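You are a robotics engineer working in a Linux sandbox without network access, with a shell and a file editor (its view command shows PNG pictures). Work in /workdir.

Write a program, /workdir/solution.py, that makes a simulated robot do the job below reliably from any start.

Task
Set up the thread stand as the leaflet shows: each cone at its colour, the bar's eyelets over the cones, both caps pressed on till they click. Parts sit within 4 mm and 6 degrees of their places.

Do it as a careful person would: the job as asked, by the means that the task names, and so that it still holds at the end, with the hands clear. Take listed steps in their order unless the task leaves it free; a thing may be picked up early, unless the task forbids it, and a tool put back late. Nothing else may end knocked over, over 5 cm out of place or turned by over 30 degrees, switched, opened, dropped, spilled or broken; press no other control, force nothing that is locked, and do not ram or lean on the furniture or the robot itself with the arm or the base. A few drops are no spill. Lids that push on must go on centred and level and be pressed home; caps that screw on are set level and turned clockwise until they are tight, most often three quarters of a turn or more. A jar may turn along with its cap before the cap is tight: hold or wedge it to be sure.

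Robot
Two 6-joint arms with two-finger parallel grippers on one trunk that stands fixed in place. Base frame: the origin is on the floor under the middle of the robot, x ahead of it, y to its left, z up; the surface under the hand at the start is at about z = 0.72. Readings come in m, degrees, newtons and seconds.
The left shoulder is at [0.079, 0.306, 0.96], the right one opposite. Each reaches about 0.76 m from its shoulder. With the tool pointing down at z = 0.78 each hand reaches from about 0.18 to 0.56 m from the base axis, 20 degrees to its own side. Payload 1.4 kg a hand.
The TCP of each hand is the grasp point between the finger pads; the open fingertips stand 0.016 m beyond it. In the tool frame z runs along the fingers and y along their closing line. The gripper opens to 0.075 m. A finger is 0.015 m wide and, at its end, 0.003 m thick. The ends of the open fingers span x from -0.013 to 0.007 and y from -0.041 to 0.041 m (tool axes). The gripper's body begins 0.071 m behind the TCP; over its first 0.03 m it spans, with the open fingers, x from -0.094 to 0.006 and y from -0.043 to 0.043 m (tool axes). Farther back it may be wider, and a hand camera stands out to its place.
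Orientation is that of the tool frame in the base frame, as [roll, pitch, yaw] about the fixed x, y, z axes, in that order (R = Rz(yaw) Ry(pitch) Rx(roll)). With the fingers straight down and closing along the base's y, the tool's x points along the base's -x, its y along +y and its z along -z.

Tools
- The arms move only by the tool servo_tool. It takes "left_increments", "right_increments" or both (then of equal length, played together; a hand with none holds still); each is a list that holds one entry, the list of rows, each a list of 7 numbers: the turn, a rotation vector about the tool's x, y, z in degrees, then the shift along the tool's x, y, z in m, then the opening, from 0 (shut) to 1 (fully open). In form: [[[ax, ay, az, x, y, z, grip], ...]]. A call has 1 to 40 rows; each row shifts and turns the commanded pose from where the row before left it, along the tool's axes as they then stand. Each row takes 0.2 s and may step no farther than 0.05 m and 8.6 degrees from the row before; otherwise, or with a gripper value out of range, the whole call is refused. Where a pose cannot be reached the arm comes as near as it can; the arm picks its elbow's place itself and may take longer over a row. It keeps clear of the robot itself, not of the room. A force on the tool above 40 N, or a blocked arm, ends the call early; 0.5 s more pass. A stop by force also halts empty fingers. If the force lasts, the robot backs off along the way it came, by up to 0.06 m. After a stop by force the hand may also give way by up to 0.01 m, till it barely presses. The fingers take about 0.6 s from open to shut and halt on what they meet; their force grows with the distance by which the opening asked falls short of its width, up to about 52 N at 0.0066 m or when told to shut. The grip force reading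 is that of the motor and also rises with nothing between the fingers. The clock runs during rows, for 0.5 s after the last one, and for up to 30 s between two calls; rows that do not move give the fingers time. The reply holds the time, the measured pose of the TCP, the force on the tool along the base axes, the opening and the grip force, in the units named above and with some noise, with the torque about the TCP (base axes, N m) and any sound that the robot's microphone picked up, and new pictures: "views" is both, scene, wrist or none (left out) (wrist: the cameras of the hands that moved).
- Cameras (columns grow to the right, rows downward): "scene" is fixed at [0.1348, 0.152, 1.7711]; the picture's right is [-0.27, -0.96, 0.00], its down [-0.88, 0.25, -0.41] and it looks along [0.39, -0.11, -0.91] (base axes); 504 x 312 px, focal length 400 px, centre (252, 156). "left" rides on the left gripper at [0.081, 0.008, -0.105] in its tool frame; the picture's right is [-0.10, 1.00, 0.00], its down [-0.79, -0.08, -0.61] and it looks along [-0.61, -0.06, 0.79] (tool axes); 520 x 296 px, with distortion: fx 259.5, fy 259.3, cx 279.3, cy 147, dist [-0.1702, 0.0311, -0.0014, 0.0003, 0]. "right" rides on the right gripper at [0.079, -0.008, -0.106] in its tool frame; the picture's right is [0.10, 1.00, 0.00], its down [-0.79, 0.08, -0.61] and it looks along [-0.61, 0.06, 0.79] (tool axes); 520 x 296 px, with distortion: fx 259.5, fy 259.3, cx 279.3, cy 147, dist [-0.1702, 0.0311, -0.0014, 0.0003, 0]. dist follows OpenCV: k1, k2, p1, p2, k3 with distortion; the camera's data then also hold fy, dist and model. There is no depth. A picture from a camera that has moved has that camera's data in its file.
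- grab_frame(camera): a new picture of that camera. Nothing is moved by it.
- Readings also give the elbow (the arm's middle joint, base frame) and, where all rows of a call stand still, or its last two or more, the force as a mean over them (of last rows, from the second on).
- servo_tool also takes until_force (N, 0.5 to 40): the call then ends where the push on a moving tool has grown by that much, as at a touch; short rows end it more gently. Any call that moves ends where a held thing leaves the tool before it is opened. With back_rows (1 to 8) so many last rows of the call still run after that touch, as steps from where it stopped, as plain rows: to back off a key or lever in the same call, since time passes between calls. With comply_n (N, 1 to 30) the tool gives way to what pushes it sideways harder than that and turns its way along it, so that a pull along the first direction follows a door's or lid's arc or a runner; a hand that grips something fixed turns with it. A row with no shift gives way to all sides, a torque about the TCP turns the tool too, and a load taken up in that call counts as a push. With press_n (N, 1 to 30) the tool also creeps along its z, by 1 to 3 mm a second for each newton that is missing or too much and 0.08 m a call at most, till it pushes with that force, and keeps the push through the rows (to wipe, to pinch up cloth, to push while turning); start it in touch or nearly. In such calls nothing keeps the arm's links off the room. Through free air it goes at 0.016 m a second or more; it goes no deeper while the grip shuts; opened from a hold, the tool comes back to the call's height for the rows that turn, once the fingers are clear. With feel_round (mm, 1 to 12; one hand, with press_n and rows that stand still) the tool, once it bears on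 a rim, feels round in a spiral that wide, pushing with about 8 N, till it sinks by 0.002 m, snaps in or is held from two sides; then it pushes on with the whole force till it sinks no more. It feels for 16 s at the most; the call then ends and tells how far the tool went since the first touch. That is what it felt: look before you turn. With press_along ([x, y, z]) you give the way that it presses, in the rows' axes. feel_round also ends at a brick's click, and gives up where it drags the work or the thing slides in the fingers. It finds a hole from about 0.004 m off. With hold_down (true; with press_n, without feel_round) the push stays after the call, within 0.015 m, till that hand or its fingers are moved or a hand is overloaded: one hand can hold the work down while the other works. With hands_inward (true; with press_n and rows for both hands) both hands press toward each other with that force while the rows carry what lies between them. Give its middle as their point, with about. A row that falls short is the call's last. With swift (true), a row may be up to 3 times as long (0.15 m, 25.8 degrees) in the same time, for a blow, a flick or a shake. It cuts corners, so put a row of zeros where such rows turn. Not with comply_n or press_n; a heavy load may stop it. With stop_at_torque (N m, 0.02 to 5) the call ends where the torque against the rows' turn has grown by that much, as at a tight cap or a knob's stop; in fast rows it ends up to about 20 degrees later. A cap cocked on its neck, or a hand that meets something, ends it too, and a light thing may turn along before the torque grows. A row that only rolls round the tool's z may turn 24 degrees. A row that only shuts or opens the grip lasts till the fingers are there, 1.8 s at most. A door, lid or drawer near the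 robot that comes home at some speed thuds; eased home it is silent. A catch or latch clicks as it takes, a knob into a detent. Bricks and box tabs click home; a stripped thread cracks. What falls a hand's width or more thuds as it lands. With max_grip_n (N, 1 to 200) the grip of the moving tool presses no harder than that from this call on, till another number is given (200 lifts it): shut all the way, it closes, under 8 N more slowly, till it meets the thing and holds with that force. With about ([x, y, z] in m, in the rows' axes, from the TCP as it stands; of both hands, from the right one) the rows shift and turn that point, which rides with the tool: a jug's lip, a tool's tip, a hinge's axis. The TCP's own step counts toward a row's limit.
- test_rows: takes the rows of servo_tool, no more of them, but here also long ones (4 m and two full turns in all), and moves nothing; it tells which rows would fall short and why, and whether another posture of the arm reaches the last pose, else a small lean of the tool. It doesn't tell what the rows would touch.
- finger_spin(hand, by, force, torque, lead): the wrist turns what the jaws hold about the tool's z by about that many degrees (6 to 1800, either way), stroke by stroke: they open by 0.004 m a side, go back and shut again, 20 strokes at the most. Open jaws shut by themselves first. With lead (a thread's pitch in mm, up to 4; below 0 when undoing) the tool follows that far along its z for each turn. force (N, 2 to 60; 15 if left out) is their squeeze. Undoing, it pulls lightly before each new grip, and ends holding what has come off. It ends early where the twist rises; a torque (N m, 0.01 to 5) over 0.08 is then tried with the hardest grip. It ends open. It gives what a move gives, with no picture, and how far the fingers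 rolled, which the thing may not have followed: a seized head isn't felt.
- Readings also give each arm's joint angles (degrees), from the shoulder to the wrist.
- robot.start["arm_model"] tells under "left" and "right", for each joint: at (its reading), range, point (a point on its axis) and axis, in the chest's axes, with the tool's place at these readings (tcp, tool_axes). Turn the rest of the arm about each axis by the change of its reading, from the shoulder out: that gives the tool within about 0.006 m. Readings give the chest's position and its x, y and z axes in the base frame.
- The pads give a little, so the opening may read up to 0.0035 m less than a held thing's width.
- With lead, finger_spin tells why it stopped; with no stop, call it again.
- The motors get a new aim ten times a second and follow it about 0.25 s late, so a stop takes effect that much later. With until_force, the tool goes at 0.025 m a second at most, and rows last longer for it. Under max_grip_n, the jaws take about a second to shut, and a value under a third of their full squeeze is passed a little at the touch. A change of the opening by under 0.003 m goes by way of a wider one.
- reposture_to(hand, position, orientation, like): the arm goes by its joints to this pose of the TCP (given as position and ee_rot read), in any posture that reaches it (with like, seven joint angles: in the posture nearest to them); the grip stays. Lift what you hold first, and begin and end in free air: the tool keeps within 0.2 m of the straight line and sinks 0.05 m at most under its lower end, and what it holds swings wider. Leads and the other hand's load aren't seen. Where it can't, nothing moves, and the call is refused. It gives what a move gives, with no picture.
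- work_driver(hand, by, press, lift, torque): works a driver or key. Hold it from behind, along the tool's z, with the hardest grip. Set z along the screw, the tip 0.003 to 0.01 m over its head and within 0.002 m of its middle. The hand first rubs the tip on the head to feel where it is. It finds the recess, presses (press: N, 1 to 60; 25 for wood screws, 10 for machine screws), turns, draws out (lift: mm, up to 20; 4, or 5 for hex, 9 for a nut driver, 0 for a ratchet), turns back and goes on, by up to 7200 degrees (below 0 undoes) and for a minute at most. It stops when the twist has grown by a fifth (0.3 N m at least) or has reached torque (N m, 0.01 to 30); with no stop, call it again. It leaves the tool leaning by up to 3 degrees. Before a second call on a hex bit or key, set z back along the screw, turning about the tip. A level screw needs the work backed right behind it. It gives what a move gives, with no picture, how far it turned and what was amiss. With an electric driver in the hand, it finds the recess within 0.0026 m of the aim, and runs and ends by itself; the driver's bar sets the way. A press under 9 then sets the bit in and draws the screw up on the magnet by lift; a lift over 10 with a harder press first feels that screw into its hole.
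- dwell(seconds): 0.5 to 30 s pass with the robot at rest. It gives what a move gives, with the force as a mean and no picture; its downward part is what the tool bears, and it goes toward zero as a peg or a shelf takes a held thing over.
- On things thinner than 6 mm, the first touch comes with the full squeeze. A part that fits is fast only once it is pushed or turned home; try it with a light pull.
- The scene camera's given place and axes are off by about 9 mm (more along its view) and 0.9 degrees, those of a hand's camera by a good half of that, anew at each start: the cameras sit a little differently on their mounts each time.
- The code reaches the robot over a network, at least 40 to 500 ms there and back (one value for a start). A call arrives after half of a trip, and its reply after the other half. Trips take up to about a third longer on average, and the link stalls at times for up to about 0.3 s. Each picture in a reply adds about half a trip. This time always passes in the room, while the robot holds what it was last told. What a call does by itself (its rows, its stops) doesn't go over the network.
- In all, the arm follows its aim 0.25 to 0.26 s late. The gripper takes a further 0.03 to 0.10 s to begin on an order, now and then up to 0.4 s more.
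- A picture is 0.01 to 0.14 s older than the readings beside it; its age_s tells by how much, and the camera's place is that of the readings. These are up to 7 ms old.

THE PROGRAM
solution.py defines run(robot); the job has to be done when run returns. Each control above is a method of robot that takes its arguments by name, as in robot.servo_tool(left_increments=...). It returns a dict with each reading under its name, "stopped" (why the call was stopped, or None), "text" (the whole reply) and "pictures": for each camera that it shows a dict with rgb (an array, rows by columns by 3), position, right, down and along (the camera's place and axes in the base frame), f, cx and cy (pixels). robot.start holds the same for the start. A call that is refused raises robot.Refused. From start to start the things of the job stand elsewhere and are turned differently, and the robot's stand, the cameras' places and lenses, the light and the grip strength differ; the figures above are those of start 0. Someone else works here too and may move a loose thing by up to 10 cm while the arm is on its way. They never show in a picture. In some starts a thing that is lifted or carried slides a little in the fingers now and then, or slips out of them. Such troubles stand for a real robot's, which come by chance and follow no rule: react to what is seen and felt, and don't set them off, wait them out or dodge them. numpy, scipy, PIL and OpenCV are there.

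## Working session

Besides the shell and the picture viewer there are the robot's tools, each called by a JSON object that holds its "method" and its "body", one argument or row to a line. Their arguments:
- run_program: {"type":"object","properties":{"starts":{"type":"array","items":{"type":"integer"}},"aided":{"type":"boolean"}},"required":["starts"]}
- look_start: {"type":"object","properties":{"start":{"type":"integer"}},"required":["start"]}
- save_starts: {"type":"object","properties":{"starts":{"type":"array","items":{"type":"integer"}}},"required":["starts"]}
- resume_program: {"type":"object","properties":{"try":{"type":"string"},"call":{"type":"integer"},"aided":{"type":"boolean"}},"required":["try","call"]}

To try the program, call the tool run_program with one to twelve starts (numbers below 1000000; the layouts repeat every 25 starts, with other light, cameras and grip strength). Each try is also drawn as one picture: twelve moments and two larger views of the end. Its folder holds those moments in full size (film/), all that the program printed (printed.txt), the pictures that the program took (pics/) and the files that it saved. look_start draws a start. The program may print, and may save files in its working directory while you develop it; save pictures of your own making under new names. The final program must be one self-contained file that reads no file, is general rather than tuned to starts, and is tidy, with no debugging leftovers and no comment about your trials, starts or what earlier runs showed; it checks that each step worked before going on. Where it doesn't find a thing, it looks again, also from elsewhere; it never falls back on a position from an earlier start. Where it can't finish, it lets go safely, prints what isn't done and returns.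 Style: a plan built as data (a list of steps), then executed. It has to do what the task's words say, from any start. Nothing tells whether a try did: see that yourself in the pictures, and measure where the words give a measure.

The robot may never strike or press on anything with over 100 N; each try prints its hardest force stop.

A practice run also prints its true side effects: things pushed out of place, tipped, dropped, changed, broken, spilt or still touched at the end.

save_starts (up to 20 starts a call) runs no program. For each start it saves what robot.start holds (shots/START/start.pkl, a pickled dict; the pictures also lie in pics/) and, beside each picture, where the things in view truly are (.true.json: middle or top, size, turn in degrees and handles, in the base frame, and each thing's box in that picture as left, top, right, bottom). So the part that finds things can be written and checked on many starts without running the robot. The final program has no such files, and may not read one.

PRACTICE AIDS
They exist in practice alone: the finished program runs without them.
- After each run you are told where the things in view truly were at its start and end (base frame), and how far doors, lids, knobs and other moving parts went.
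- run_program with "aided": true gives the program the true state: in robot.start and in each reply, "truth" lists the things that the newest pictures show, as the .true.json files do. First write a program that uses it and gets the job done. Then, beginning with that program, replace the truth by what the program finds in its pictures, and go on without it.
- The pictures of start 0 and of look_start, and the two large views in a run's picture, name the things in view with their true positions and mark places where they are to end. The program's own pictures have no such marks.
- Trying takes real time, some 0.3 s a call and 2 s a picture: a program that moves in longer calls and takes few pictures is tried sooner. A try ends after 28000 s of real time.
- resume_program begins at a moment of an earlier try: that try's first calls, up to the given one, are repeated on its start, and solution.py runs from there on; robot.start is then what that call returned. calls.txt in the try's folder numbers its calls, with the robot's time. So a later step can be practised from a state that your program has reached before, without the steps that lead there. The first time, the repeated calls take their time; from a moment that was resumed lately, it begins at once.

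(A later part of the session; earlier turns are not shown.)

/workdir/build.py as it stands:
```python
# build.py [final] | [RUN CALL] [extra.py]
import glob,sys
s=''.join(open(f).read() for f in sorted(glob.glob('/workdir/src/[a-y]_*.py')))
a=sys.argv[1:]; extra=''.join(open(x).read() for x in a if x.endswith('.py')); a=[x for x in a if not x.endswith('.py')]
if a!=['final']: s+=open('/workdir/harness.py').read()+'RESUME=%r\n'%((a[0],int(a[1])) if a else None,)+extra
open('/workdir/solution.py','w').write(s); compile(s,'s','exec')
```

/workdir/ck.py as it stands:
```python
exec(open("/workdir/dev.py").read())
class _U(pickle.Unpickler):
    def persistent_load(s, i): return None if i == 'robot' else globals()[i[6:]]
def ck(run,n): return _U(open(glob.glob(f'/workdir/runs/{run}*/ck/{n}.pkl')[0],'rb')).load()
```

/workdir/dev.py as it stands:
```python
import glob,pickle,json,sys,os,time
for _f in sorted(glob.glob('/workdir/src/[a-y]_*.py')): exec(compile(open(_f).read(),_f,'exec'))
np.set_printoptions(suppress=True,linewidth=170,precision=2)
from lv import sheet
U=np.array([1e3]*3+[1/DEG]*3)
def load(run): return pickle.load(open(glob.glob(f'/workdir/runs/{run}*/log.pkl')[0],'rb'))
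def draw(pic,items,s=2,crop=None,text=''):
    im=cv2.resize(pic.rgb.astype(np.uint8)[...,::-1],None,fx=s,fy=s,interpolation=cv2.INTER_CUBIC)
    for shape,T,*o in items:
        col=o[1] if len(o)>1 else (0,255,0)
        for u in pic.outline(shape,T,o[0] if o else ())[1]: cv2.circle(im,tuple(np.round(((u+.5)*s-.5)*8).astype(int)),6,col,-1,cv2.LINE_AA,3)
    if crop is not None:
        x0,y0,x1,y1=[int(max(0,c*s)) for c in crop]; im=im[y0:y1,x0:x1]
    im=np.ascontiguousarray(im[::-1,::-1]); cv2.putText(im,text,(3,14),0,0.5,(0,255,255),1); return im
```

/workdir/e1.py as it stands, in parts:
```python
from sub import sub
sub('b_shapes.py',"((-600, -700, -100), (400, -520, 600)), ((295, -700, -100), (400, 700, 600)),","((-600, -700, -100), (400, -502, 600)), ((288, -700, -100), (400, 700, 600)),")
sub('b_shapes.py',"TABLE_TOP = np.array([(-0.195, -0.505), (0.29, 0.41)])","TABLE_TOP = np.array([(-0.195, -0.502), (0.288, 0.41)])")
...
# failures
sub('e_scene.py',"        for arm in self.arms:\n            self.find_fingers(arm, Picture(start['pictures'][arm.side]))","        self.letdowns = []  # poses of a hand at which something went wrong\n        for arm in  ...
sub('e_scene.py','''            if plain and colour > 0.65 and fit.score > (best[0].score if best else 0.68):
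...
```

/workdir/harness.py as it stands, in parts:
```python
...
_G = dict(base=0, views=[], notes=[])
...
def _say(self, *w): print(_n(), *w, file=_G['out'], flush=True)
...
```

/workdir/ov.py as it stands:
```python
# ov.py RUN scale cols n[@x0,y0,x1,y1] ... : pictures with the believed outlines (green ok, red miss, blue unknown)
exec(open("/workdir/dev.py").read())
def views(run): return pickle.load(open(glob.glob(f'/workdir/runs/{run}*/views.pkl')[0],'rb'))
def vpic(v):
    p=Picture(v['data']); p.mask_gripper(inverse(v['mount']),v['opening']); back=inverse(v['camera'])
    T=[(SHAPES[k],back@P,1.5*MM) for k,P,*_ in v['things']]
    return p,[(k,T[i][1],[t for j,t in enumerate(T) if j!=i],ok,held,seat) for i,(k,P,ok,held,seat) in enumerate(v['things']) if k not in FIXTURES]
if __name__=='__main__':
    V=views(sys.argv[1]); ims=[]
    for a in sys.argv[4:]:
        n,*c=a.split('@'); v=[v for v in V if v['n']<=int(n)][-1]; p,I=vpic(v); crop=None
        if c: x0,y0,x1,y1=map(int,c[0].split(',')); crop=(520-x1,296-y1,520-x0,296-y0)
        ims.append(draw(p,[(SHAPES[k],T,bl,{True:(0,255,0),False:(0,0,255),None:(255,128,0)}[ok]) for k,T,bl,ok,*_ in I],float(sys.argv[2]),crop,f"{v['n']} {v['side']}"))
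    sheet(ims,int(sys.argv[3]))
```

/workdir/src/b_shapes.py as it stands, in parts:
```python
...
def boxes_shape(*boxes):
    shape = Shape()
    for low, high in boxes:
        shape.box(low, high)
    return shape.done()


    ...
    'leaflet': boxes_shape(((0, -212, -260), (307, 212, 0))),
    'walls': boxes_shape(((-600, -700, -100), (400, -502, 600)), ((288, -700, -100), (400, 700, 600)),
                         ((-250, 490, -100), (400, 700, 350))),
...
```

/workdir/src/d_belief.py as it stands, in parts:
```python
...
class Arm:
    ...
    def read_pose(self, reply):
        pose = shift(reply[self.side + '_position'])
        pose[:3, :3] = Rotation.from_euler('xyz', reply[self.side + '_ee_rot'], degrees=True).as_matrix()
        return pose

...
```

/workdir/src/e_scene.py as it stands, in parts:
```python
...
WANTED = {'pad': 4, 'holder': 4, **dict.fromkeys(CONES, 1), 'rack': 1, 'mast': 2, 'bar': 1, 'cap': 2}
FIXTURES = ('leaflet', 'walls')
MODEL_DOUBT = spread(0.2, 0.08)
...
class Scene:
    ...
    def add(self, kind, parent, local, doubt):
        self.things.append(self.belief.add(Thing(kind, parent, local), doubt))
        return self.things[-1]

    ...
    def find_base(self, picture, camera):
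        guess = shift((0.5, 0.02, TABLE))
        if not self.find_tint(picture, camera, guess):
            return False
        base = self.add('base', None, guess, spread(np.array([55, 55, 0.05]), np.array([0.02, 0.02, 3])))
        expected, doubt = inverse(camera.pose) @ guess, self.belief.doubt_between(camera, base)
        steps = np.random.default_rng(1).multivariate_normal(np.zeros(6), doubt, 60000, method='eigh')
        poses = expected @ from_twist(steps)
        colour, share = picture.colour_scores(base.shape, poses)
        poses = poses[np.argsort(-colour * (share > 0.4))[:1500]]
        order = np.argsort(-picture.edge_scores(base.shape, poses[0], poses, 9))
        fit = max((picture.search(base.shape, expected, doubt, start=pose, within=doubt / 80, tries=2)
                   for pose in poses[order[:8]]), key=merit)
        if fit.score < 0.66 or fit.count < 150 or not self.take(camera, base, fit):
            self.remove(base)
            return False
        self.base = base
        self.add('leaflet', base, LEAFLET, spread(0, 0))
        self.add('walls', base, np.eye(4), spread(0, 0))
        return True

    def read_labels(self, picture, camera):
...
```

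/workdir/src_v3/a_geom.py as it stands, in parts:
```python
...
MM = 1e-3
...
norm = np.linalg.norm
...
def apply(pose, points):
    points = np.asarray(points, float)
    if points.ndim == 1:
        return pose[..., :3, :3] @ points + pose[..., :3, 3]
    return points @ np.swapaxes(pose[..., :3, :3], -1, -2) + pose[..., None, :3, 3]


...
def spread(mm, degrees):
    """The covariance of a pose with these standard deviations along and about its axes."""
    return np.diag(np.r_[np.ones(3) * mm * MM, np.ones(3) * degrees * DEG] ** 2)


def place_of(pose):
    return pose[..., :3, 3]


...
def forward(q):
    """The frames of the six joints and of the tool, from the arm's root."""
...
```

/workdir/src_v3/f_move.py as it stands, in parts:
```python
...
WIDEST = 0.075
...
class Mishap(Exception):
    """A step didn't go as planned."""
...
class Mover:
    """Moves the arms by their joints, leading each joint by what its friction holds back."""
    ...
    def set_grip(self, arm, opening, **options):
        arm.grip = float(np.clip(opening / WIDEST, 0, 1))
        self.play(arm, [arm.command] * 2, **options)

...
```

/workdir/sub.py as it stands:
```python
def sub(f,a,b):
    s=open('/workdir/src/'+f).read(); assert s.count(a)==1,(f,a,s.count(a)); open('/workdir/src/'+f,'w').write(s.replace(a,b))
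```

View /workdir/v/b.png

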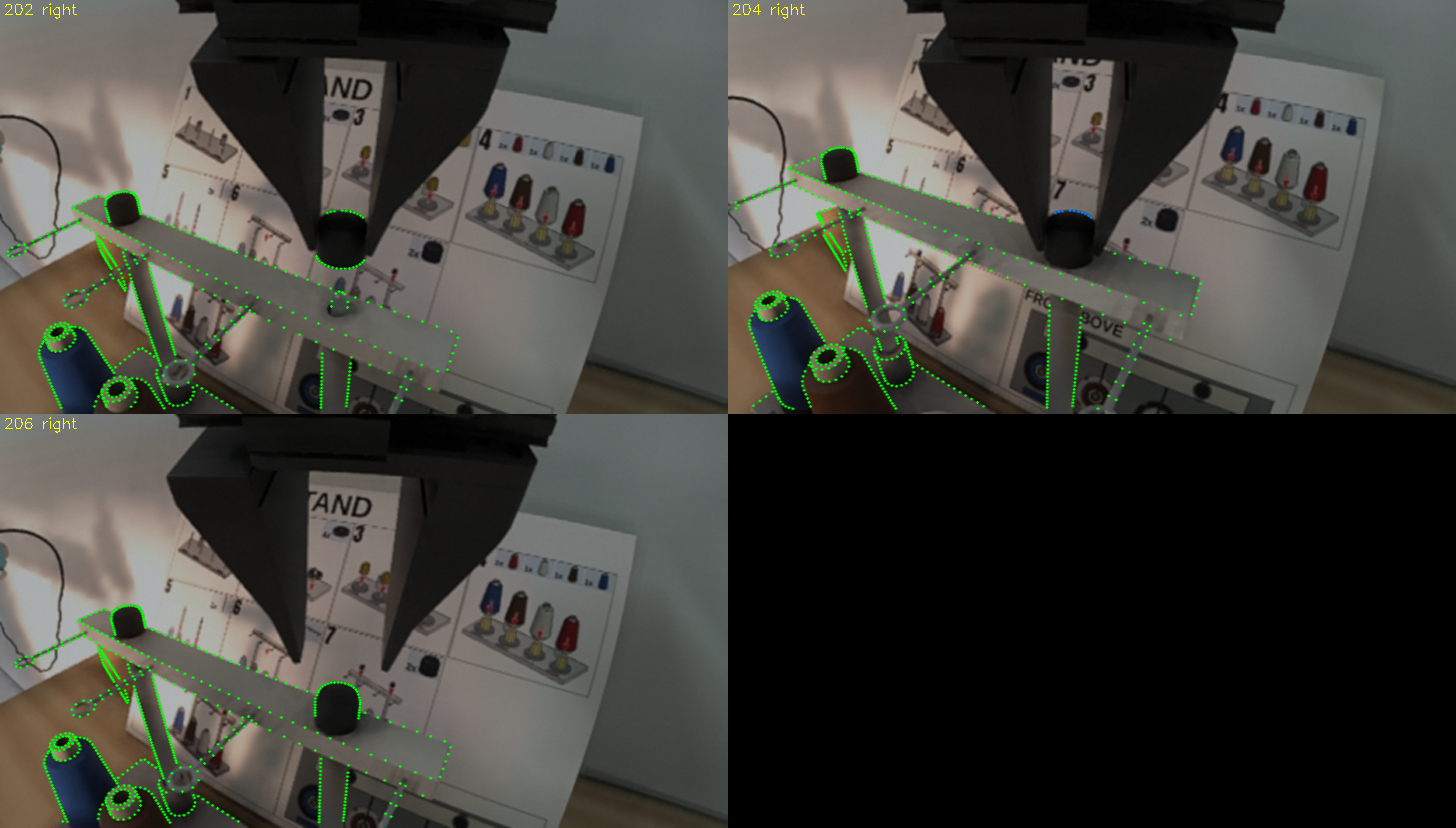

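View /workdir/v/a.png

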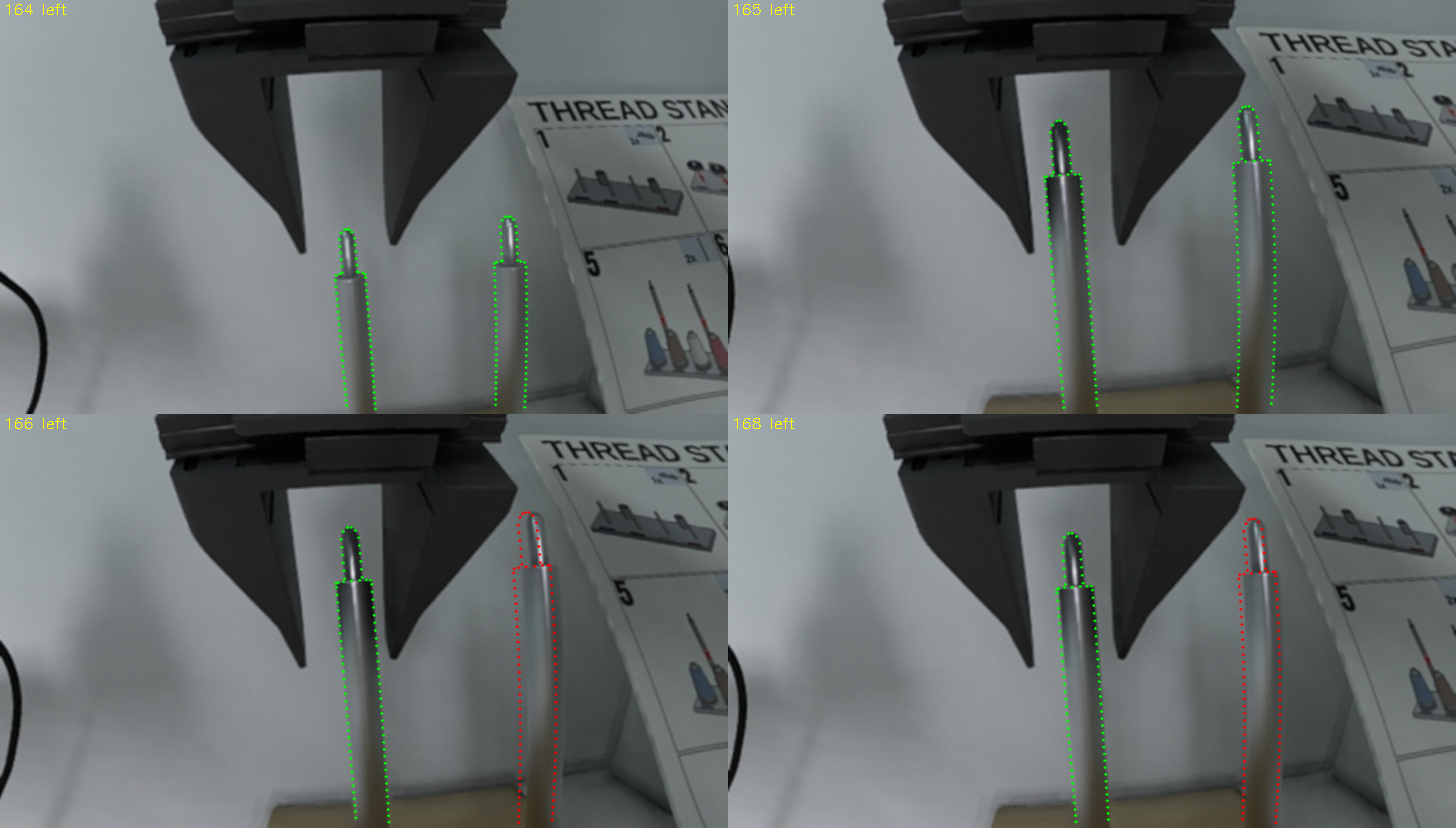

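```bash
cd /workdir; ls runs/017_start30/film | head -20; python -c "
import cv2,glob
f=sorted(glob.glob('runs/017_start30/film/*'))
ims=[cv2.imread(x) for x in (f[0],f[6],f[7],f[8])]; print([i.shape for i in ims])
import numpy as np
cv2.imwrite('v/a.png',np.vstack([np.hstack(ims[:2]),np.hstack(ims[2:])]))"
```

```text
00_0s.png
01_30s.png
02_57s.png
03_94s.png
04_131s.png
05_171s.png
06_217s.png
07_273s.png
08_339s.png
09_454s.png
10_562s.png
11_693s.png
[(400, 640, 3), (400, 640, 3), (400, 640, 3), (400, 640, 3)]
```

View /workdir/v/a.png

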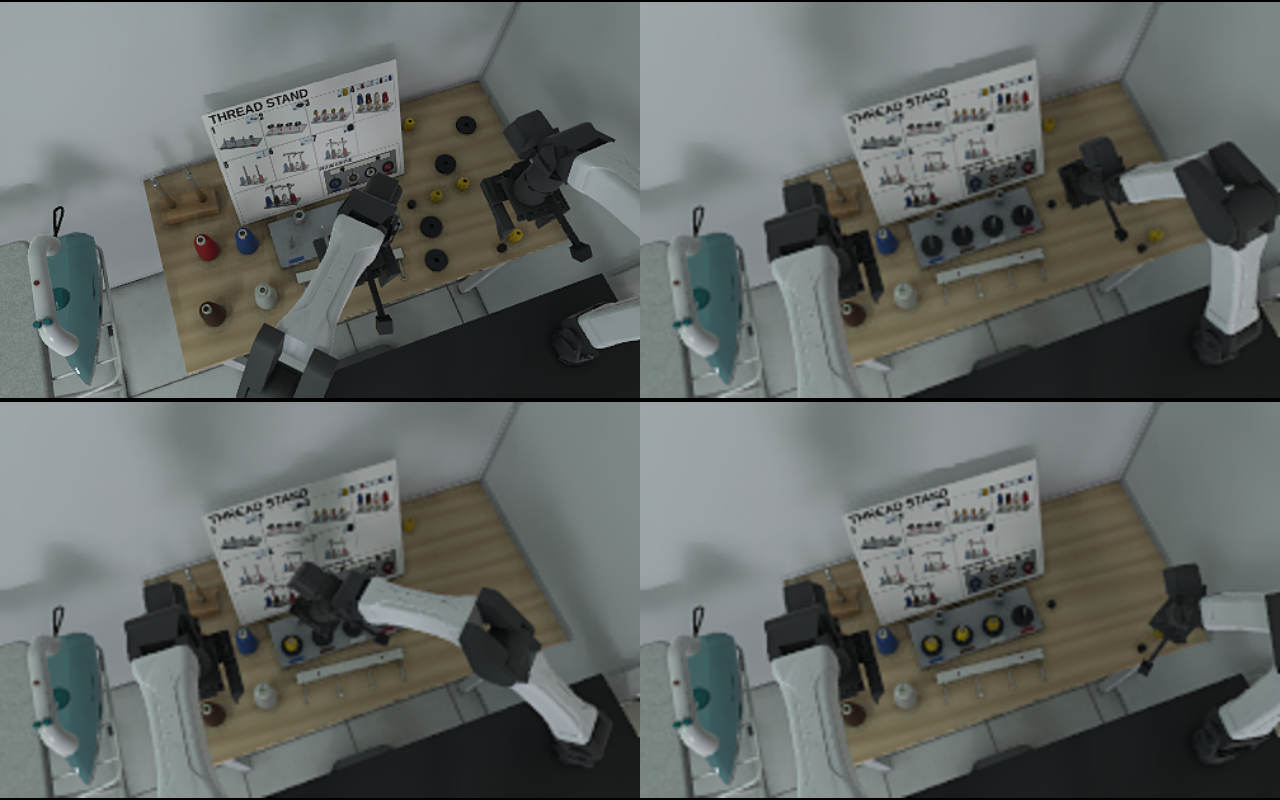

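```bash
cd /workdir; cat > t22.py <<'EOF'
exec(open("/workdir/ck.py").read())
J=ck('017_start30',87); a=J.scene.arms[0]
print('true cam',apply(a.pose,np.array([80,0,-106])*MM),'read',apply(a.root@forward(a.q)[6],np.array([80,0,-106])*MM), 'cmd',place_of(a.root))
import glob
# nearest camera x (readings) at low height over all logs, without complaint
for d in sorted(glob.glob('runs/01[4-7]*/log.pkl')):
    L=pickle.load(open(d,'rb')); best=[]
    for n,k,r in L[1:]:
        for arm in J.scene.arms:
            c=apply(arm.read_pose(r),np.array([80,0,-106])*MM)
            best.append((round(c[0],3),round(c[1],3),round(c[2],3),'reach' in r['text']))
    print(d,sorted(set(b for b in best if b[2]<0.95))[:3], sorted(set(best))[:2])
s=L[0][2]['pictures']['scene']; print({k:v for k,v in s.items() if k!='rgb'}); print(L[0][2]['text'][-1500:])
EOF
python t22.py
```

```text
true cam [ 0.2  -0.34  0.85] read [ 0.19 -0.34  0.85] cmd [ 0.06 -0.3   0.96]
runs/014_start26/log.pkl [(np.float64(0.213), np.float64(-0.29), np.float64(0.828), False), (np.float64(0.214), np.float64(-0.293), np.float64(0.881), False), (np.float64(0.216), np.float64(-0.351), np.float64(0.879), False)] [(np.float64(0.178), np.float64(-0.32), np.float64(1.095), False), (np.float64(0.18), np.float64(-0.319), np.float64(1.092), False)]
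runs/014_start29/log.pkl [(np.float64(0.231), np.float64(-0.328), np.float64(0.855), False), (np.float64(0.239), np.float64(-0.33), np.float64(0.805), False), (np.float64(0.244), np.float64(-0.328), np.float64(0.806), False)] [(np.float64(0.185), np.float64(-0.317), np.float64(1.085), False), (np.float64(0.186), np.float64(-0.317), np.float64(1.085), False)]
runs/015_start26/log.pkl [] [(np.float64(0.185), np.float64(-0.318), np.float64(1.087), False), (np.float64(0.185), np.float64(-0.317), np.float64(1.087), False)]
runs/016_start27/log.pkl [(np.float64(0.228), np.float64(0.05), np.float64(0.839), False), (np.float64(0.233), np.float64(-0.312), np.float64(0.851), False), (np.float64(0.244), np.float64(-0.315), np.float64(0.801), False)] [(np.float64(0.171), np.float64(0.325), np.float64(1.085), False), (np.float64(0.172), np.float64(0.325), np.float64(1.085), False)]
runs/016_start38/log.pkl [(np.float64(0.251), np.float64(-0.341), np.float64(0.849), False), (np.float64(0.259), np.float64(-0.344), np.float64(0.801), False), (np.float64(0.261), np.float64(-0.344), np.float64(0.8), False)] [(np.float64(0.188), np.float64(0.32), np.float64(1.086), False), (np.float64(0.189), np.float64(0.32), np.float64(1.086), False)]
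runs/017_start30/log.pkl [(np.float64(0.191), np.float64(-0.336), np.float64(0.852), False), (np.float64(0.191), np.float64(-0.336), np.float64(0.852), True), (np.float64(0.191), np.float64(-0.336), np.float64(0.866), False)] [(np.float64(0.185), np.float64(-0.31), np.float64(1.093), False), (np.float64(0.185), np.float64(-0.309), np.float64(1.089), False)]
runs/017_start32/log.pkl [(np.float64(0.206), np.float64(0.327), np.float64(0.912), False), (np.float64(0.213), np.float64(0.329), np.float64(0.841), False), (np.float64(0.216), np.float64(0.328), np.float64(0.842), False)] [(np.float64(0.187), np.float64(0.323), np.float64(1.085), False), (np.float64(0.188), np.float64(0.323), np.float64(1.085), False)]
runs/017_start33/log.pkl [(np.float64(0.187), np.float64(0.248), np.float64(0.913), False), (np.float64(0.19), np.float64(-0.33), np.float64(0.877), False), (np.float64(0.195), np.float64(0.244), np.float64(0.843), False)] [(np.float64(0.177), np.float64(-0.299), np.float64(1.114), False), (np.float64(0.18), np.float64(-0.316), np.float64(1.091), False)]
runs/017_start44/log.pkl [(np.float64(0.272), np.float64(-0.404), np.float64(0.846), False), (np.float64(0.282), np.float64(-0.226), np.float64(0.81), False), (np.float64(0.285), np.float64(-0.407), np.float64(0.796), False)] [(np.float64(0.187), np.float64(0.318), np.float64(1.088), False), (np.float64(0.188), np.float64(0.318), np.float64(1.087), False)]
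{'position': array([0.24, 0.46, 1.63]), 'right': array([-0.84, -0.55,  0.  ]), 'down': array([-0.44,  0.66, -0.61]), 'along': array([ 0.33, -0.51, -0.79]), 'f': 335.8, 'cx': 252.0, 'cy': 156.0, 'age_s': 0.118}
time: 0.0
left_position: [0.2757, 0.0088, 0.9503]
left_ee_rot: [-179.8, 1.1, 179.7]
left_wrist_force: [-0.8, 0.2, 0.1]
left_ft_torque: [0.0, -0.01, 0.04]
left_opening: 0.0747
left_gripper_force: 0.0
left_joint angles: [48.6, 25.7, 0.0, 79.5, 73.9, 90.7, 48.3]
left_elbow: [0.1496, 0.2004, 1.1969]
right_position: [0.346, -0.329, 0.9753]
right_ee_rot: [179.6, 0.7, -179.3]
right_wrist_force: [-0.1, -0.8, -0.4]
right_ft_torque: [0.0, 0.0, 0.02]
right_opening: 0.0749
right_gripper_force: 0.1
right_joint angles: [-5.2, 12.3, 0.0, 91.8, 75.2, 89.5, -5.9]
right_elbow: [0.1373, -0.3054, 1.2155]
chest position: [-0.0003, -0.0001, 0.9599]
chest axes: [[1.0, 0.0, 0.0], [0.0, 1.0, 0.0], [0.0, 0.0, 1.0]]
```

```bash
cd /workdir; cat > e2.py <<'EOF'
from sub import sub
sub('b_shapes.py',"    'walls': boxes_shape(","    'trunk': boxes_shape(((-300, -450, 0), (175, 450, 900))),\n    'walls': boxes_shape(")
sub('e_scene.py',"FIXTURES = ('leaflet', 'walls')","FIXTURES = ('leaflet', 'walls', 'trunk')")
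sub('e_scene.py',"        self.add('walls', base, np.eye(4), spread(0, 0))\n","        self.add('walls', base, np.eye(4), spread(0, 0))\n        self.add('trunk', None, np.eye(4), spread(0, 0))\n")
EOF
python e2.py; tail -15 runs/014_start29/out.txt | cut -c1-200; python - <<'EOF'
import pickle
L=pickle.load(open('/workdir/runs/014_start29/log.pkl','rb'))
for i in range(len(L)-6,len(L)):
    n,k,r=L[i]; s=[x[:-11] for x in k if x.endswith('_increments')][0]
    print(i,r['time'],s,len(k[s+'_increments'][0]),r[s+'_position'],r[s+'_opening'],r[s+'_gripper_force'],[l for l in r['text'].split('\n') if not l.startswith(('left_','right_','time','chest'))])
EOF
```

```text
    job.work()
    ~~~~~~~~^^
  File "solution.py", line 1806, in work
    self.advance(steps)
    ~~~~~~~~~~~~^^^^^^^
  File "solution.py", line 1796, in advance
    self.fit(choice.arm, step, choice.put)
    ~~~~~~~~^^^^^^^^^^^^^^^^^^^^^^^^^^^^^^
  File "solution.py", line 1749, in fit
    mover.travel(arm, raised(put, entry(step) + 0.018) @ inverse(thing.local))
    ~~~~~~~~~~~~^^^^^^^^^^^^^^^^^^^^^^^^^^^^^^^^^^^^^^^^^^^^^^^^^^^^^^^^^^^^^^
  File "solution.py", line 1306, in travel
    raise Mishap(stopped)
<run_path>.Mishap: stopped in row 10 (right hand): the held thing left the tool; the commanded pose is now the measured one
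174 END real=839
169 569.2 left 25 [0.2986, 0.34, 1.0078] 0.0247 0.0 ["left joints allow a turn about the tool's z of: [120.0, -130.0]"]
170 573.6 right 18 [0.3744, -0.0384, 0.7887] 0.0226 0.1 ["right joints allow a turn about the tool's z of: [80.0, -160.0]"]
171 577.0 right 12 [0.3898, -0.0389, 0.7407] 0.0226 0.0 ["right joints allow a turn about the tool's z of: [90.0, -150.0]"]
172 578.3 right 2 [0.3904, -0.0381, 0.741] 0.0017 55.1 ["right joints allow a turn about the tool's z of: [90.0, -150.0]"]
173 580.8 right 9 [0.3904, -0.0405, 0.7693] 0.0017 54.8 ["right joints allow a turn about the tool's z of: [90.0, -150.0]"]
174 583.5 right 21 [0.4113, -0.0331, 0.847] 0.0 42.6 ["right joints allow a turn about the tool's z of: [90.0, -150.0]", 'stopped in row 10 (right hand): the held thing left the tool; the commanded pose is now the measured one']
```

```bash
cd /workdir; cat > x2.py <<'EOF'

# forced drops (experiment)
_start=int(os.getcwd().split('start')[-1])
DROPS={1:{'pad':0.85,'holder':0.5,'cone':0.45,'mast':0.4,'bar':0.6,'cap':0.4},
       4:{'pad':0.4,'holder':0.9,'cone':0.9,'mast':0.9,'bar':0.9,'cap':0.7}}.get(_start,{})
_travel=Mover.travel; _trace=Mover.trace
def _travel2(self,arm,*a,**k):
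    _G['drop']=arm.held is not None and DROPS.pop(arm.held.kind.split()[-1],None)
    try: _travel(self,arm,*a,**k)
    finally: _G['drop']=None
def _trace2(self,arm,path,free,snap):
    share=_G.pop('drop',None)
    if not share: return _trace(self,arm,path,free,snap)
    P=place_of(forward(np.array(path))[:,6]); d=np.r_[0,np.cumsum(norm(np.diff(P,axis=0),axis=1))]; k=max(2,int(np.searchsorted(d,share*d[-1])))
    _trace(self,arm,path[:k],False,False); arm.grip=min(1,(arm.opening+0.012)/WIDEST); _trace(self,arm,path[k:k+2],False,False); self.set_grip(arm,0)
    _say(None,'FORCED DROP',arm.held.kind,place_of(arm.held.pose)); arm.command,arm.adrift=arm.command,True
    raise Mishap('the held thing left the tool')
Mover.travel=_travel2; Mover.trace=_trace2
EOF
python build.py x2.py
```

```text
(no output)
```

{"method": "run_program", "body": {
  "starts": [1,4]
}}

```text
start 1: the program ran to its end; ended at 808 s after 215 calls; force stops 0; side effects: none; picture: runs/018_start1/film.png
truly, at the start (base frame, m): cone pad middle [0.314, -0.283, 0.724], turned -165.0 degrees; cone holder middle [0.61, -0.313, 0.735], turned -153.0 degrees; thread cone middle [0.489, 0.179, 0.767], turned 3.0 degrees; cone pad middle [0.317, -0.376, 0.724], turned 67.0 degrees; cone holder middle [0.641, -0.376, 0.735], turned -126.0 degrees; thread cone middle [0.35, 0.283, 0.767], turned -146.0 degrees; cone pad middle [0.482, -0.297, 0.724], turned -25.0 degrees; cone holder middle [0.49, -0.229, 0.735], turned -144.0 degrees; thread cone middle [0.353, 0.197, 0.767], turned 22.0 degrees; cone pad middle [0.4, -0.43, 0.724], turned 18.0 degrees; cone holder middle [0.485, -0.375, 0.735], turned 111.0 degrees; thread cone middle [0.497, 0.289, 0.767], turned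 177.0 degrees; mast middle [0.582, 0.309, 0.817], turned 3.0 degrees; mast middle [0.586, 0.238, 0.817], turned 3.0 degrees; guide bar middle [0.343, 0.024, 0.726], turned -91.0 degrees; mast cap middle [0.413, -0.351, 0.728], turned -166.0 degrees
truly, at the end (base frame, m): cone pad middle [0.457, -0.143, 0.738], turned 170.0 degrees; cone holder middle [0.457, 0.008, 0.757], turned -116.0 degrees; thread cone middle [0.489, 0.179, 0.767], turned 3.0 degrees; cone pad middle [0.456, 0.007, 0.738], turned 126.0 degrees; cone holder middle [0.458, -0.068, 0.757], turned -87.0 degrees; thread cone middle [0.35, 0.283, 0.767], turned -146.0 degrees; cone pad middle [0.456, -0.068, 0.738], turned -11.0 degrees; cone holder middle [0.458, 0.083, 0.757], turned -114.0 degrees; thread cone middle [0.353, 0.197, 0.767], turned 22.0 degrees; cone pad middle [0.457, 0.083, 0.738], turned 79.0 degrees; cone holder middle [0.547, -0.17, 0.739], turned 133.0 degrees; thread cone middle [0.497, 0.289, 0.767], turned 177.0 degrees; mast middle [0.582, 0.309, 0.817], turned 3.0 degrees; mast middle [0.586, 0.238, 0.817], turned 3.0 degrees; guide bar middle [0.343, 0.024, 0.726], turned -91.0 degrees; mast cap middle [0.413, -0.351, 0.728], turned -166.0 degrees
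Stopped, as no holder is in sight and in reach. Not done: holder 4, cone 4, cone 3, cone 2, cone 1, mast 1, mast 2, bar 1, cap 1, cap 2.

start 4: the program ran to its end; ended at 485 s after 144 calls; force stops 0; side effects: none; picture: runs/018_start4/film.png
truly, at the start (base frame, m): cone pad middle [0.379, -0.178, 0.724], turned 11.0 degrees; cone holder middle [0.584, -0.249, 0.735], turned 173.0 degrees; thread cone middle [0.496, 0.245, 0.767], turned 80.0 degrees; cone pad middle [0.366, -0.276, 0.724], turned 57.0 degrees; cone holder middle [0.52, -0.345, 0.735], turned -89.0 degrees; thread cone middle [0.466, 0.324, 0.767], turned 12.0 degrees; cone pad middle [0.466, -0.414, 0.724], turned 161.0 degrees; cone holder middle [0.363, -0.348, 0.735], turned 79.0 degrees; thread cone middle [0.377, 0.246, 0.767], turned -77.0 degrees; cone pad middle [0.684, -0.257, 0.724], turned 156.0 degrees; cone holder middle [0.511, -0.238, 0.735], turned -73.0 degrees; thread cone middle [0.51, 0.394, 0.767], turned 90.0 degrees; mast middle [0.61, 0.363, 0.817], turned -3.0 degrees; mast middle [0.606, 0.291, 0.817], turned -3.0 degrees; guide bar middle [0.399, -0.005, 0.726], turned -84.0 degrees; mast cap middle [0.538, -0.394, 0.728], turned -146.0 degrees
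truly, at the end (base frame, m): cone pad middle [0.506, 0.057, 0.738], turned 30.0 degrees; cone holder middle [0.507, 0.133, 0.757], turned -166.0 degrees; thread cone middle [0.496, 0.245, 0.767], turned 80.0 degrees; cone pad middle [0.507, -0.018, 0.738], turned 86.0 degrees; cone holder middle [0.507, -0.017, 0.757], turned -48.0 degrees; thread cone middle [0.466, 0.324, 0.767], turned 12.0 degrees; cone pad middle [0.507, 0.133, 0.738], turned -137.0 degrees; cone holder middle [0.507, 0.058, 0.757], turned 128.0 degrees; thread cone middle [0.377, 0.246, 0.767], turned -77.0 degrees; cone pad middle [0.507, -0.092, 0.738], turned 168.0 degrees; cone holder middle [0.546, 0.123, 0.746], turned -19.0 degrees; thread cone middle [0.51, 0.394, 0.767], turned 90.0 degrees; mast middle [0.61, 0.363, 0.817], turned -3.0 degrees; mast middle [0.606, 0.291, 0.817], turned -3.0 degrees; guide bar middle [0.399, -0.005, 0.726], turned -84.0 degrees; mast cap middle [0.538, -0.394, 0.728], turned -146.0 degrees
truly, parts that move: iron heat dial turns from 0 (shut) to 270 (open) degrees: 0 at the start, 0 to 0 on the way, 0 at the end
Stopped, as no holder is in sight and in reach. Not done: holder 4, cone 4, cone 3, cone 2, cone 1, mast 1, mast 2, bar 1, cap 1, cap 2.
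```

```bash
cd /workdir; python sm.py 018
```

```text
##### 018_start1 215 END real=1157
15 pad0 r c0.34 t25  {17    misses [('pad', 0.17, 78, 5.4, -1), ('pad', 0.24, 68, 16.2, -1), ('pad', 0.1, 81, 0.3, 1.0)]}  {18 MISHAP the pad is not where it was}  {18 seek pad [ 0.49 -0.3   0.72]}  {19 look at [ 0.49 -0.3   0.74] right 0 [ 0.33 -0.3   0.96]}  {20 look at [ 0.49 -0.3   0.74] right 60 [ 0.37 -0.4   0.96]}  {21 look at [ 0.41 -0.28  0.72] right -30 [ 0.31 -0.25  0.87]}  {22 found True [(array([ 0.32, -0.38,  0.72]), np.float64(0.004953775984561985), np.int64(3)), (array([ 0.41, -0.43,  0.72]), np.float64(0.011292859196163504), np.int64(5)), (array([ 0.32, -0.29,  0.72}  | 22 pad0 r c0.34 t25 g {29 FORCED DROP pad [0.47 0.05 0.82]}  {29 mishap in fit: the held thing left the tool}  {29 MISHAP the held thing left the tool}  {31 seek pad [0.47 0.05 0.83]}  {35 look at [0.47 0.05 0.74] left 0 [0.37 0.11 0.98]}  {37 look at [ 0.46 -0.02  0.74] right -30 [ 0.38 -0.08  0.89]}  {38 found True [(array([ 0.32, -0.38,  0.72]), np.float64(0.014316377096566794), np.int64(5)), (array([ 0.41, -0.43,  0.72]), np.float64(0.035783577948087786), np.int64(8)), (array([ 0.32, -0.29,  0.72}  | 38 pad0 r c0.34 t25 g {43 held True [-0.28  0.25  0.14  2.31  0.08  0.01]} ael | 48 pad1 r c0.49 t15 ggaaaelll {63 seated True [ 0.27  0.48  5.12  0.05  0.72 -0.  ]}  | 63 pad1 r c0.84 t10 ggaaellpp {77 mishap in fit: the pad does not go home} aellpp {86 mishap in fit: the pad does not go home} aaaeellpp {98 mishap in fit: the pad does not go home}  {98 MISHAP the pad does not go home} l | 103 pad2 r c0.49 t5 gaaell {115 seated True [ 0.44  0.48  4.7   0.3   0.36 -0.  ]}  | 115 pad3 r c1.20 t5 g {120 held True [-0.71  0.05 -0.25  1.82 -3.62 -0.  ]} a {122    misses [('pad', 0.53, 49, 0.3, 0.62)]}  {122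 held True [ 0.11 -0.   -0.16  0.3  -1.6   0.  ]} el {125    misses [('pad', 0.55, 50, 0.2, 0.62)]}  | 125 pad2 r c1.33 t10 gg {131    misses [('pad', 0.16, 49, 0.2, 0.6)]} ael {136 seek pad [0.45 0.   0.74]}  {138 look at [0.45 0.   0.74] left 0 [0.33 0.1  0.96]}  {138    misses [('pad', 0.05, 60, 0.5, 0.74)]}  {139 look at [0.45 0.04 0.74] left -30 [0.39 0.13 0.89]}  {140 look at [0.45 0.04 0.74] left 40 [0.37 0.11 0.89]}  {140 found True [(array([0.45, 0.04, 0.74]), np.float64(12.272962885983056), np.int64(3))]}  | 140 pad1 r c1.02 t10 lean 12 gaaael | 153 holder0 r c0.13 t25 g {160 FORCED DROP holder [ 0.53 -0.09  0.79]}  {160 mishap in fit: the held thing left the tool}  {160 MISHAP the held thing left the tool}  {162 seek holder [ 0.53 -0.09  0.8 ]}  {165 look at [ 0.53 -0.09  0.74] right 0 [ 0.39 -0.15  0.96]}  {166 look at [ 0.54 -0.17  0.74] right -30 [ 0.44 -0.16  0.89]}  {167 look at [ 0.54 -0.17  0.74] right 40 [ 0.45 -0.21  0.89]}  {167 found True [(array([ 0.49, -0.23,  0.73]), np.float64(0.03734697992925856), np.int64(29)), (array([ 0.65, -0.38,  0.73]), np.float64(0.089700596877469), np.int64(18)), (array([ 0.61, -0.31,  0.73]}  | 167 holder0 r c0.14 t25 gael | 177 holder1 r c0.03 t25 gael | 187 holder2 r c0.04 t30 gaael | 198 holder3 r RELAY c2.52 t85 lean 69 gg {201 MISHAP the fingers did not get round the holder}  | 201 holder3 r RELAY c3.48 t115 lean 68  {203    misses [('holder', 0.7, 51, 6.1, -1), ('holder', 0.69, 51, 18.1, -1), ('holder', 0.7, 51, 6.1, 0.73)]}  {204 MISHAP the holder is not where it was}  {204 seek holder [ 0.54 -0.17  0.74]}  {205 look at [ 0.54 -0.17  0.74] right 0 [ 0.39 -0.21  0.96]}  {206 look at [ 0.54 -0.17  0.74] right 60 [ 0.45 -0.3   0.96]}  {207 look at [ 0.54 -0.17  0.74] right -30 [ 0.44 -0.18  0.89]}  {208 look at [ 0.54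 -0.17  0.74] right 40 [ 0.44 -0.25  0.87]}  {208 found True [(array([ 0.55, -0.17,  0.74]), np.float64(74.58697787403368), np.int64(2))]}  {208 seek holder [ 0.55 -0.17  0.74]}  {209 look at [ 0.55 -0.17  0.74] right 0 [ 0.4  -0.21  0.96]}  {210 look at [ 0.55 -0.17  0.74] right -30 [ 0.42 -0.16  0.87]}  {211 look at [ 0.55 -0.17  0.74] right 40 [ 0.43 -0.23  0.87]}  {212 look at [ 0.55 -0.17  0.74] right 60 [ 0.46 -0.3   0.96]}  {213 look at [ 0.54 -0.17  0.74] right -30 [ 0.44 -0.18  0.89]}  {214 look at [ 0.54 -0.17  0.74] right 40 [ 0.44 -0.25  0.87]}  {214 found True [(array([ 0.55, -0.17,  0.74]), np.float64(75.99189128895078), np.int64(2))]} 
##### 018_start4 144 END real=667
15 pad0 r c0.49 t40  {17    misses [('pad', 0.18, 81, 4.8, -1), ('pad', 0.29, 59, 14.4, -1), ('pad', 0.1, 81, 0.6, 1.0)]}  {18 MISHAP the pad is not where it was}  | 18 pad0 r c0.49 t40 g {25 FORCED DROP pad [ 0.56 -0.1   0.81]}  {25 mishap in fit: the held thing left the tool}  {25 MISHAP the held thing left the tool}  {27 seek pad [ 0.56 -0.1   0.81]}  {30 look at [ 0.56 -0.1   0.74] right 0 [ 0.42 -0.16  0.96]}  {31 look at [ 0.55 -0.18  0.72] right -30 [ 0.45 -0.17  0.87]}  {32 found True [(array([ 0.68, -0.26,  0.72]), np.float64(0.038176694516617274), np.int64(12)), (array([ 0.37, -0.18,  0.72]), np.float64(0.01923571295954778), np.int64(4)), (array([ 0.36, -0.28,  0.72}  | 32 pad0 r c0.49 t40 ggg {39 held True [1.2  0.36 1.18 2.94 0.73 0.  ]} aaell | 46 pad1 r c0.24 t25 g {51 held True [ 1.06  0.43  0.88  3.68  1.23 -0.01]} aael | 57 pad2 r c0.21 t15 g {62 held True [ 1.07 -0.2   0.48 -3.11  0.09  0.  ]} aaael | 69 pad3 r c0.34 t35 ggggael | 82 holder0 r c0.23 t40 ggg {91 FORCED DROP holder [0.51 0.12 0.82]}  {91 mishap in fit: the held thing left the tool}  {91 MISHAP the held thing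 left the tool}  {93 seek holder [0.51 0.12 0.83]}  {97 look at [0.51 0.12 0.74] left 0 [0.37 0.17 0.96]}  {98 look at [0.54 0.12 0.74] left -30 [0.46 0.19 0.89]}  {99 look at [0.54 0.12 0.74] left 40 [0.44 0.11 0.89]}  {101 look at [ 0.57 -0.23  0.73] right -30 [ 0.47 -0.21  0.88]}  {102 look at [ 0.57 -0.23  0.73] right 40 [ 0.49 -0.3   0.88]}  {104 look at [0.54 0.12 0.75] left -30 [0.46 0.19 0.89]}  {106 look at [ 0.36 -0.33  0.74] right -30 [ 0.27 -0.28  0.89]}  {107 look at [ 0.36 -0.33  0.74] right 40 [ 0.27 -0.37  0.89]}  {107 found True [(array([ 0.58, -0.25,  0.73]), np.float64(0.03633384858383913), np.int64(30)), (array([ 0.52, -0.35,  0.73]), np.float64(0.08187014083950839), np.int64(20)), (array([ 0.36, -0.35,  0.7}  | 107 holder0 r c0.37 t40 gael | 117 holder1 r c0.04 t25 gggael | 129 holder2 r c0.02 t25 ggael {140 seek holder [0.54 0.12 0.75]}  {142 look at [0.54 0.12 0.74] left 0 [0.39 0.17 0.96]}  {143 look at [0.54 0.12 0.75] left -30 [0.46 0.19 0.89]}  {144 found True [(array([0.54, 0.12, 0.75]), np.float64(91.73881660208033), np.int64(2))]} 
```

```bash
cd /workdir; python -c "
import cv2,glob,numpy as np
ims=[cv2.resize(cv2.imread(sorted(glob.glob(f'runs/018_start{s}/film/*'))[-1]),None,fx=1.2,fy=1.2) for s in (1,4)]
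cv2.imwrite('v/a.png',np.hstack(ims))"
```

```text
(no output)
```

View /workdir/v/a.png

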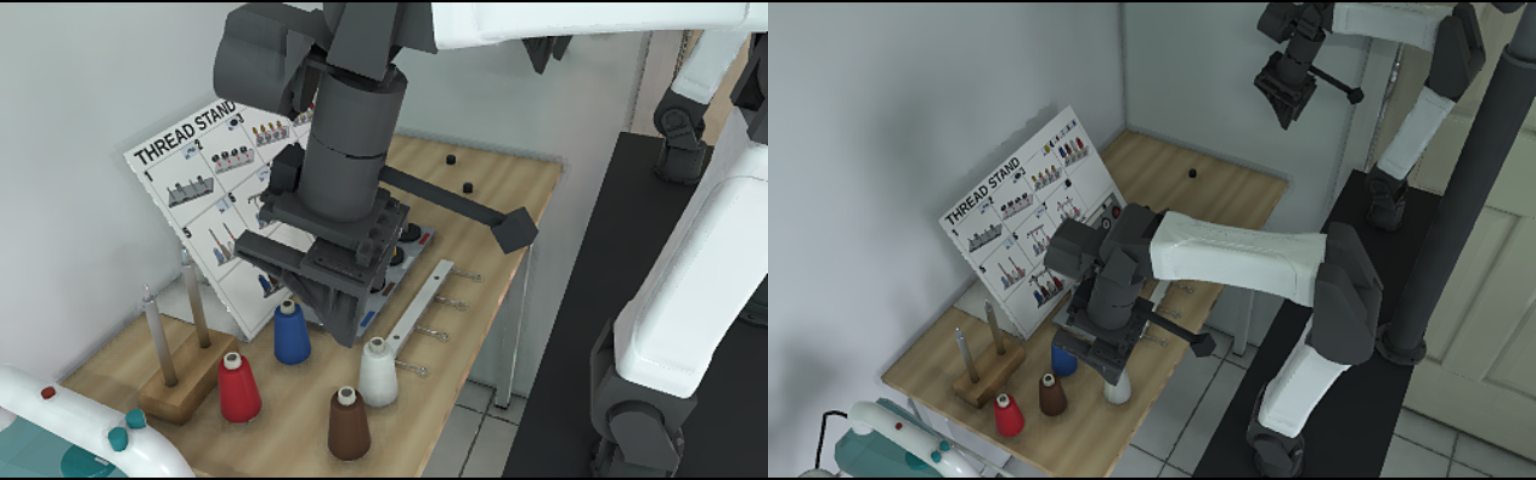

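```bash
cd /workdir; python ov.py 018_start4 1.4 2 97 98 99 100 101 104; cp v/a.png v/b.png; python ov.py 018_start1 1.4 2 37 63 166 199 200 203
```

```text
(no output)
```

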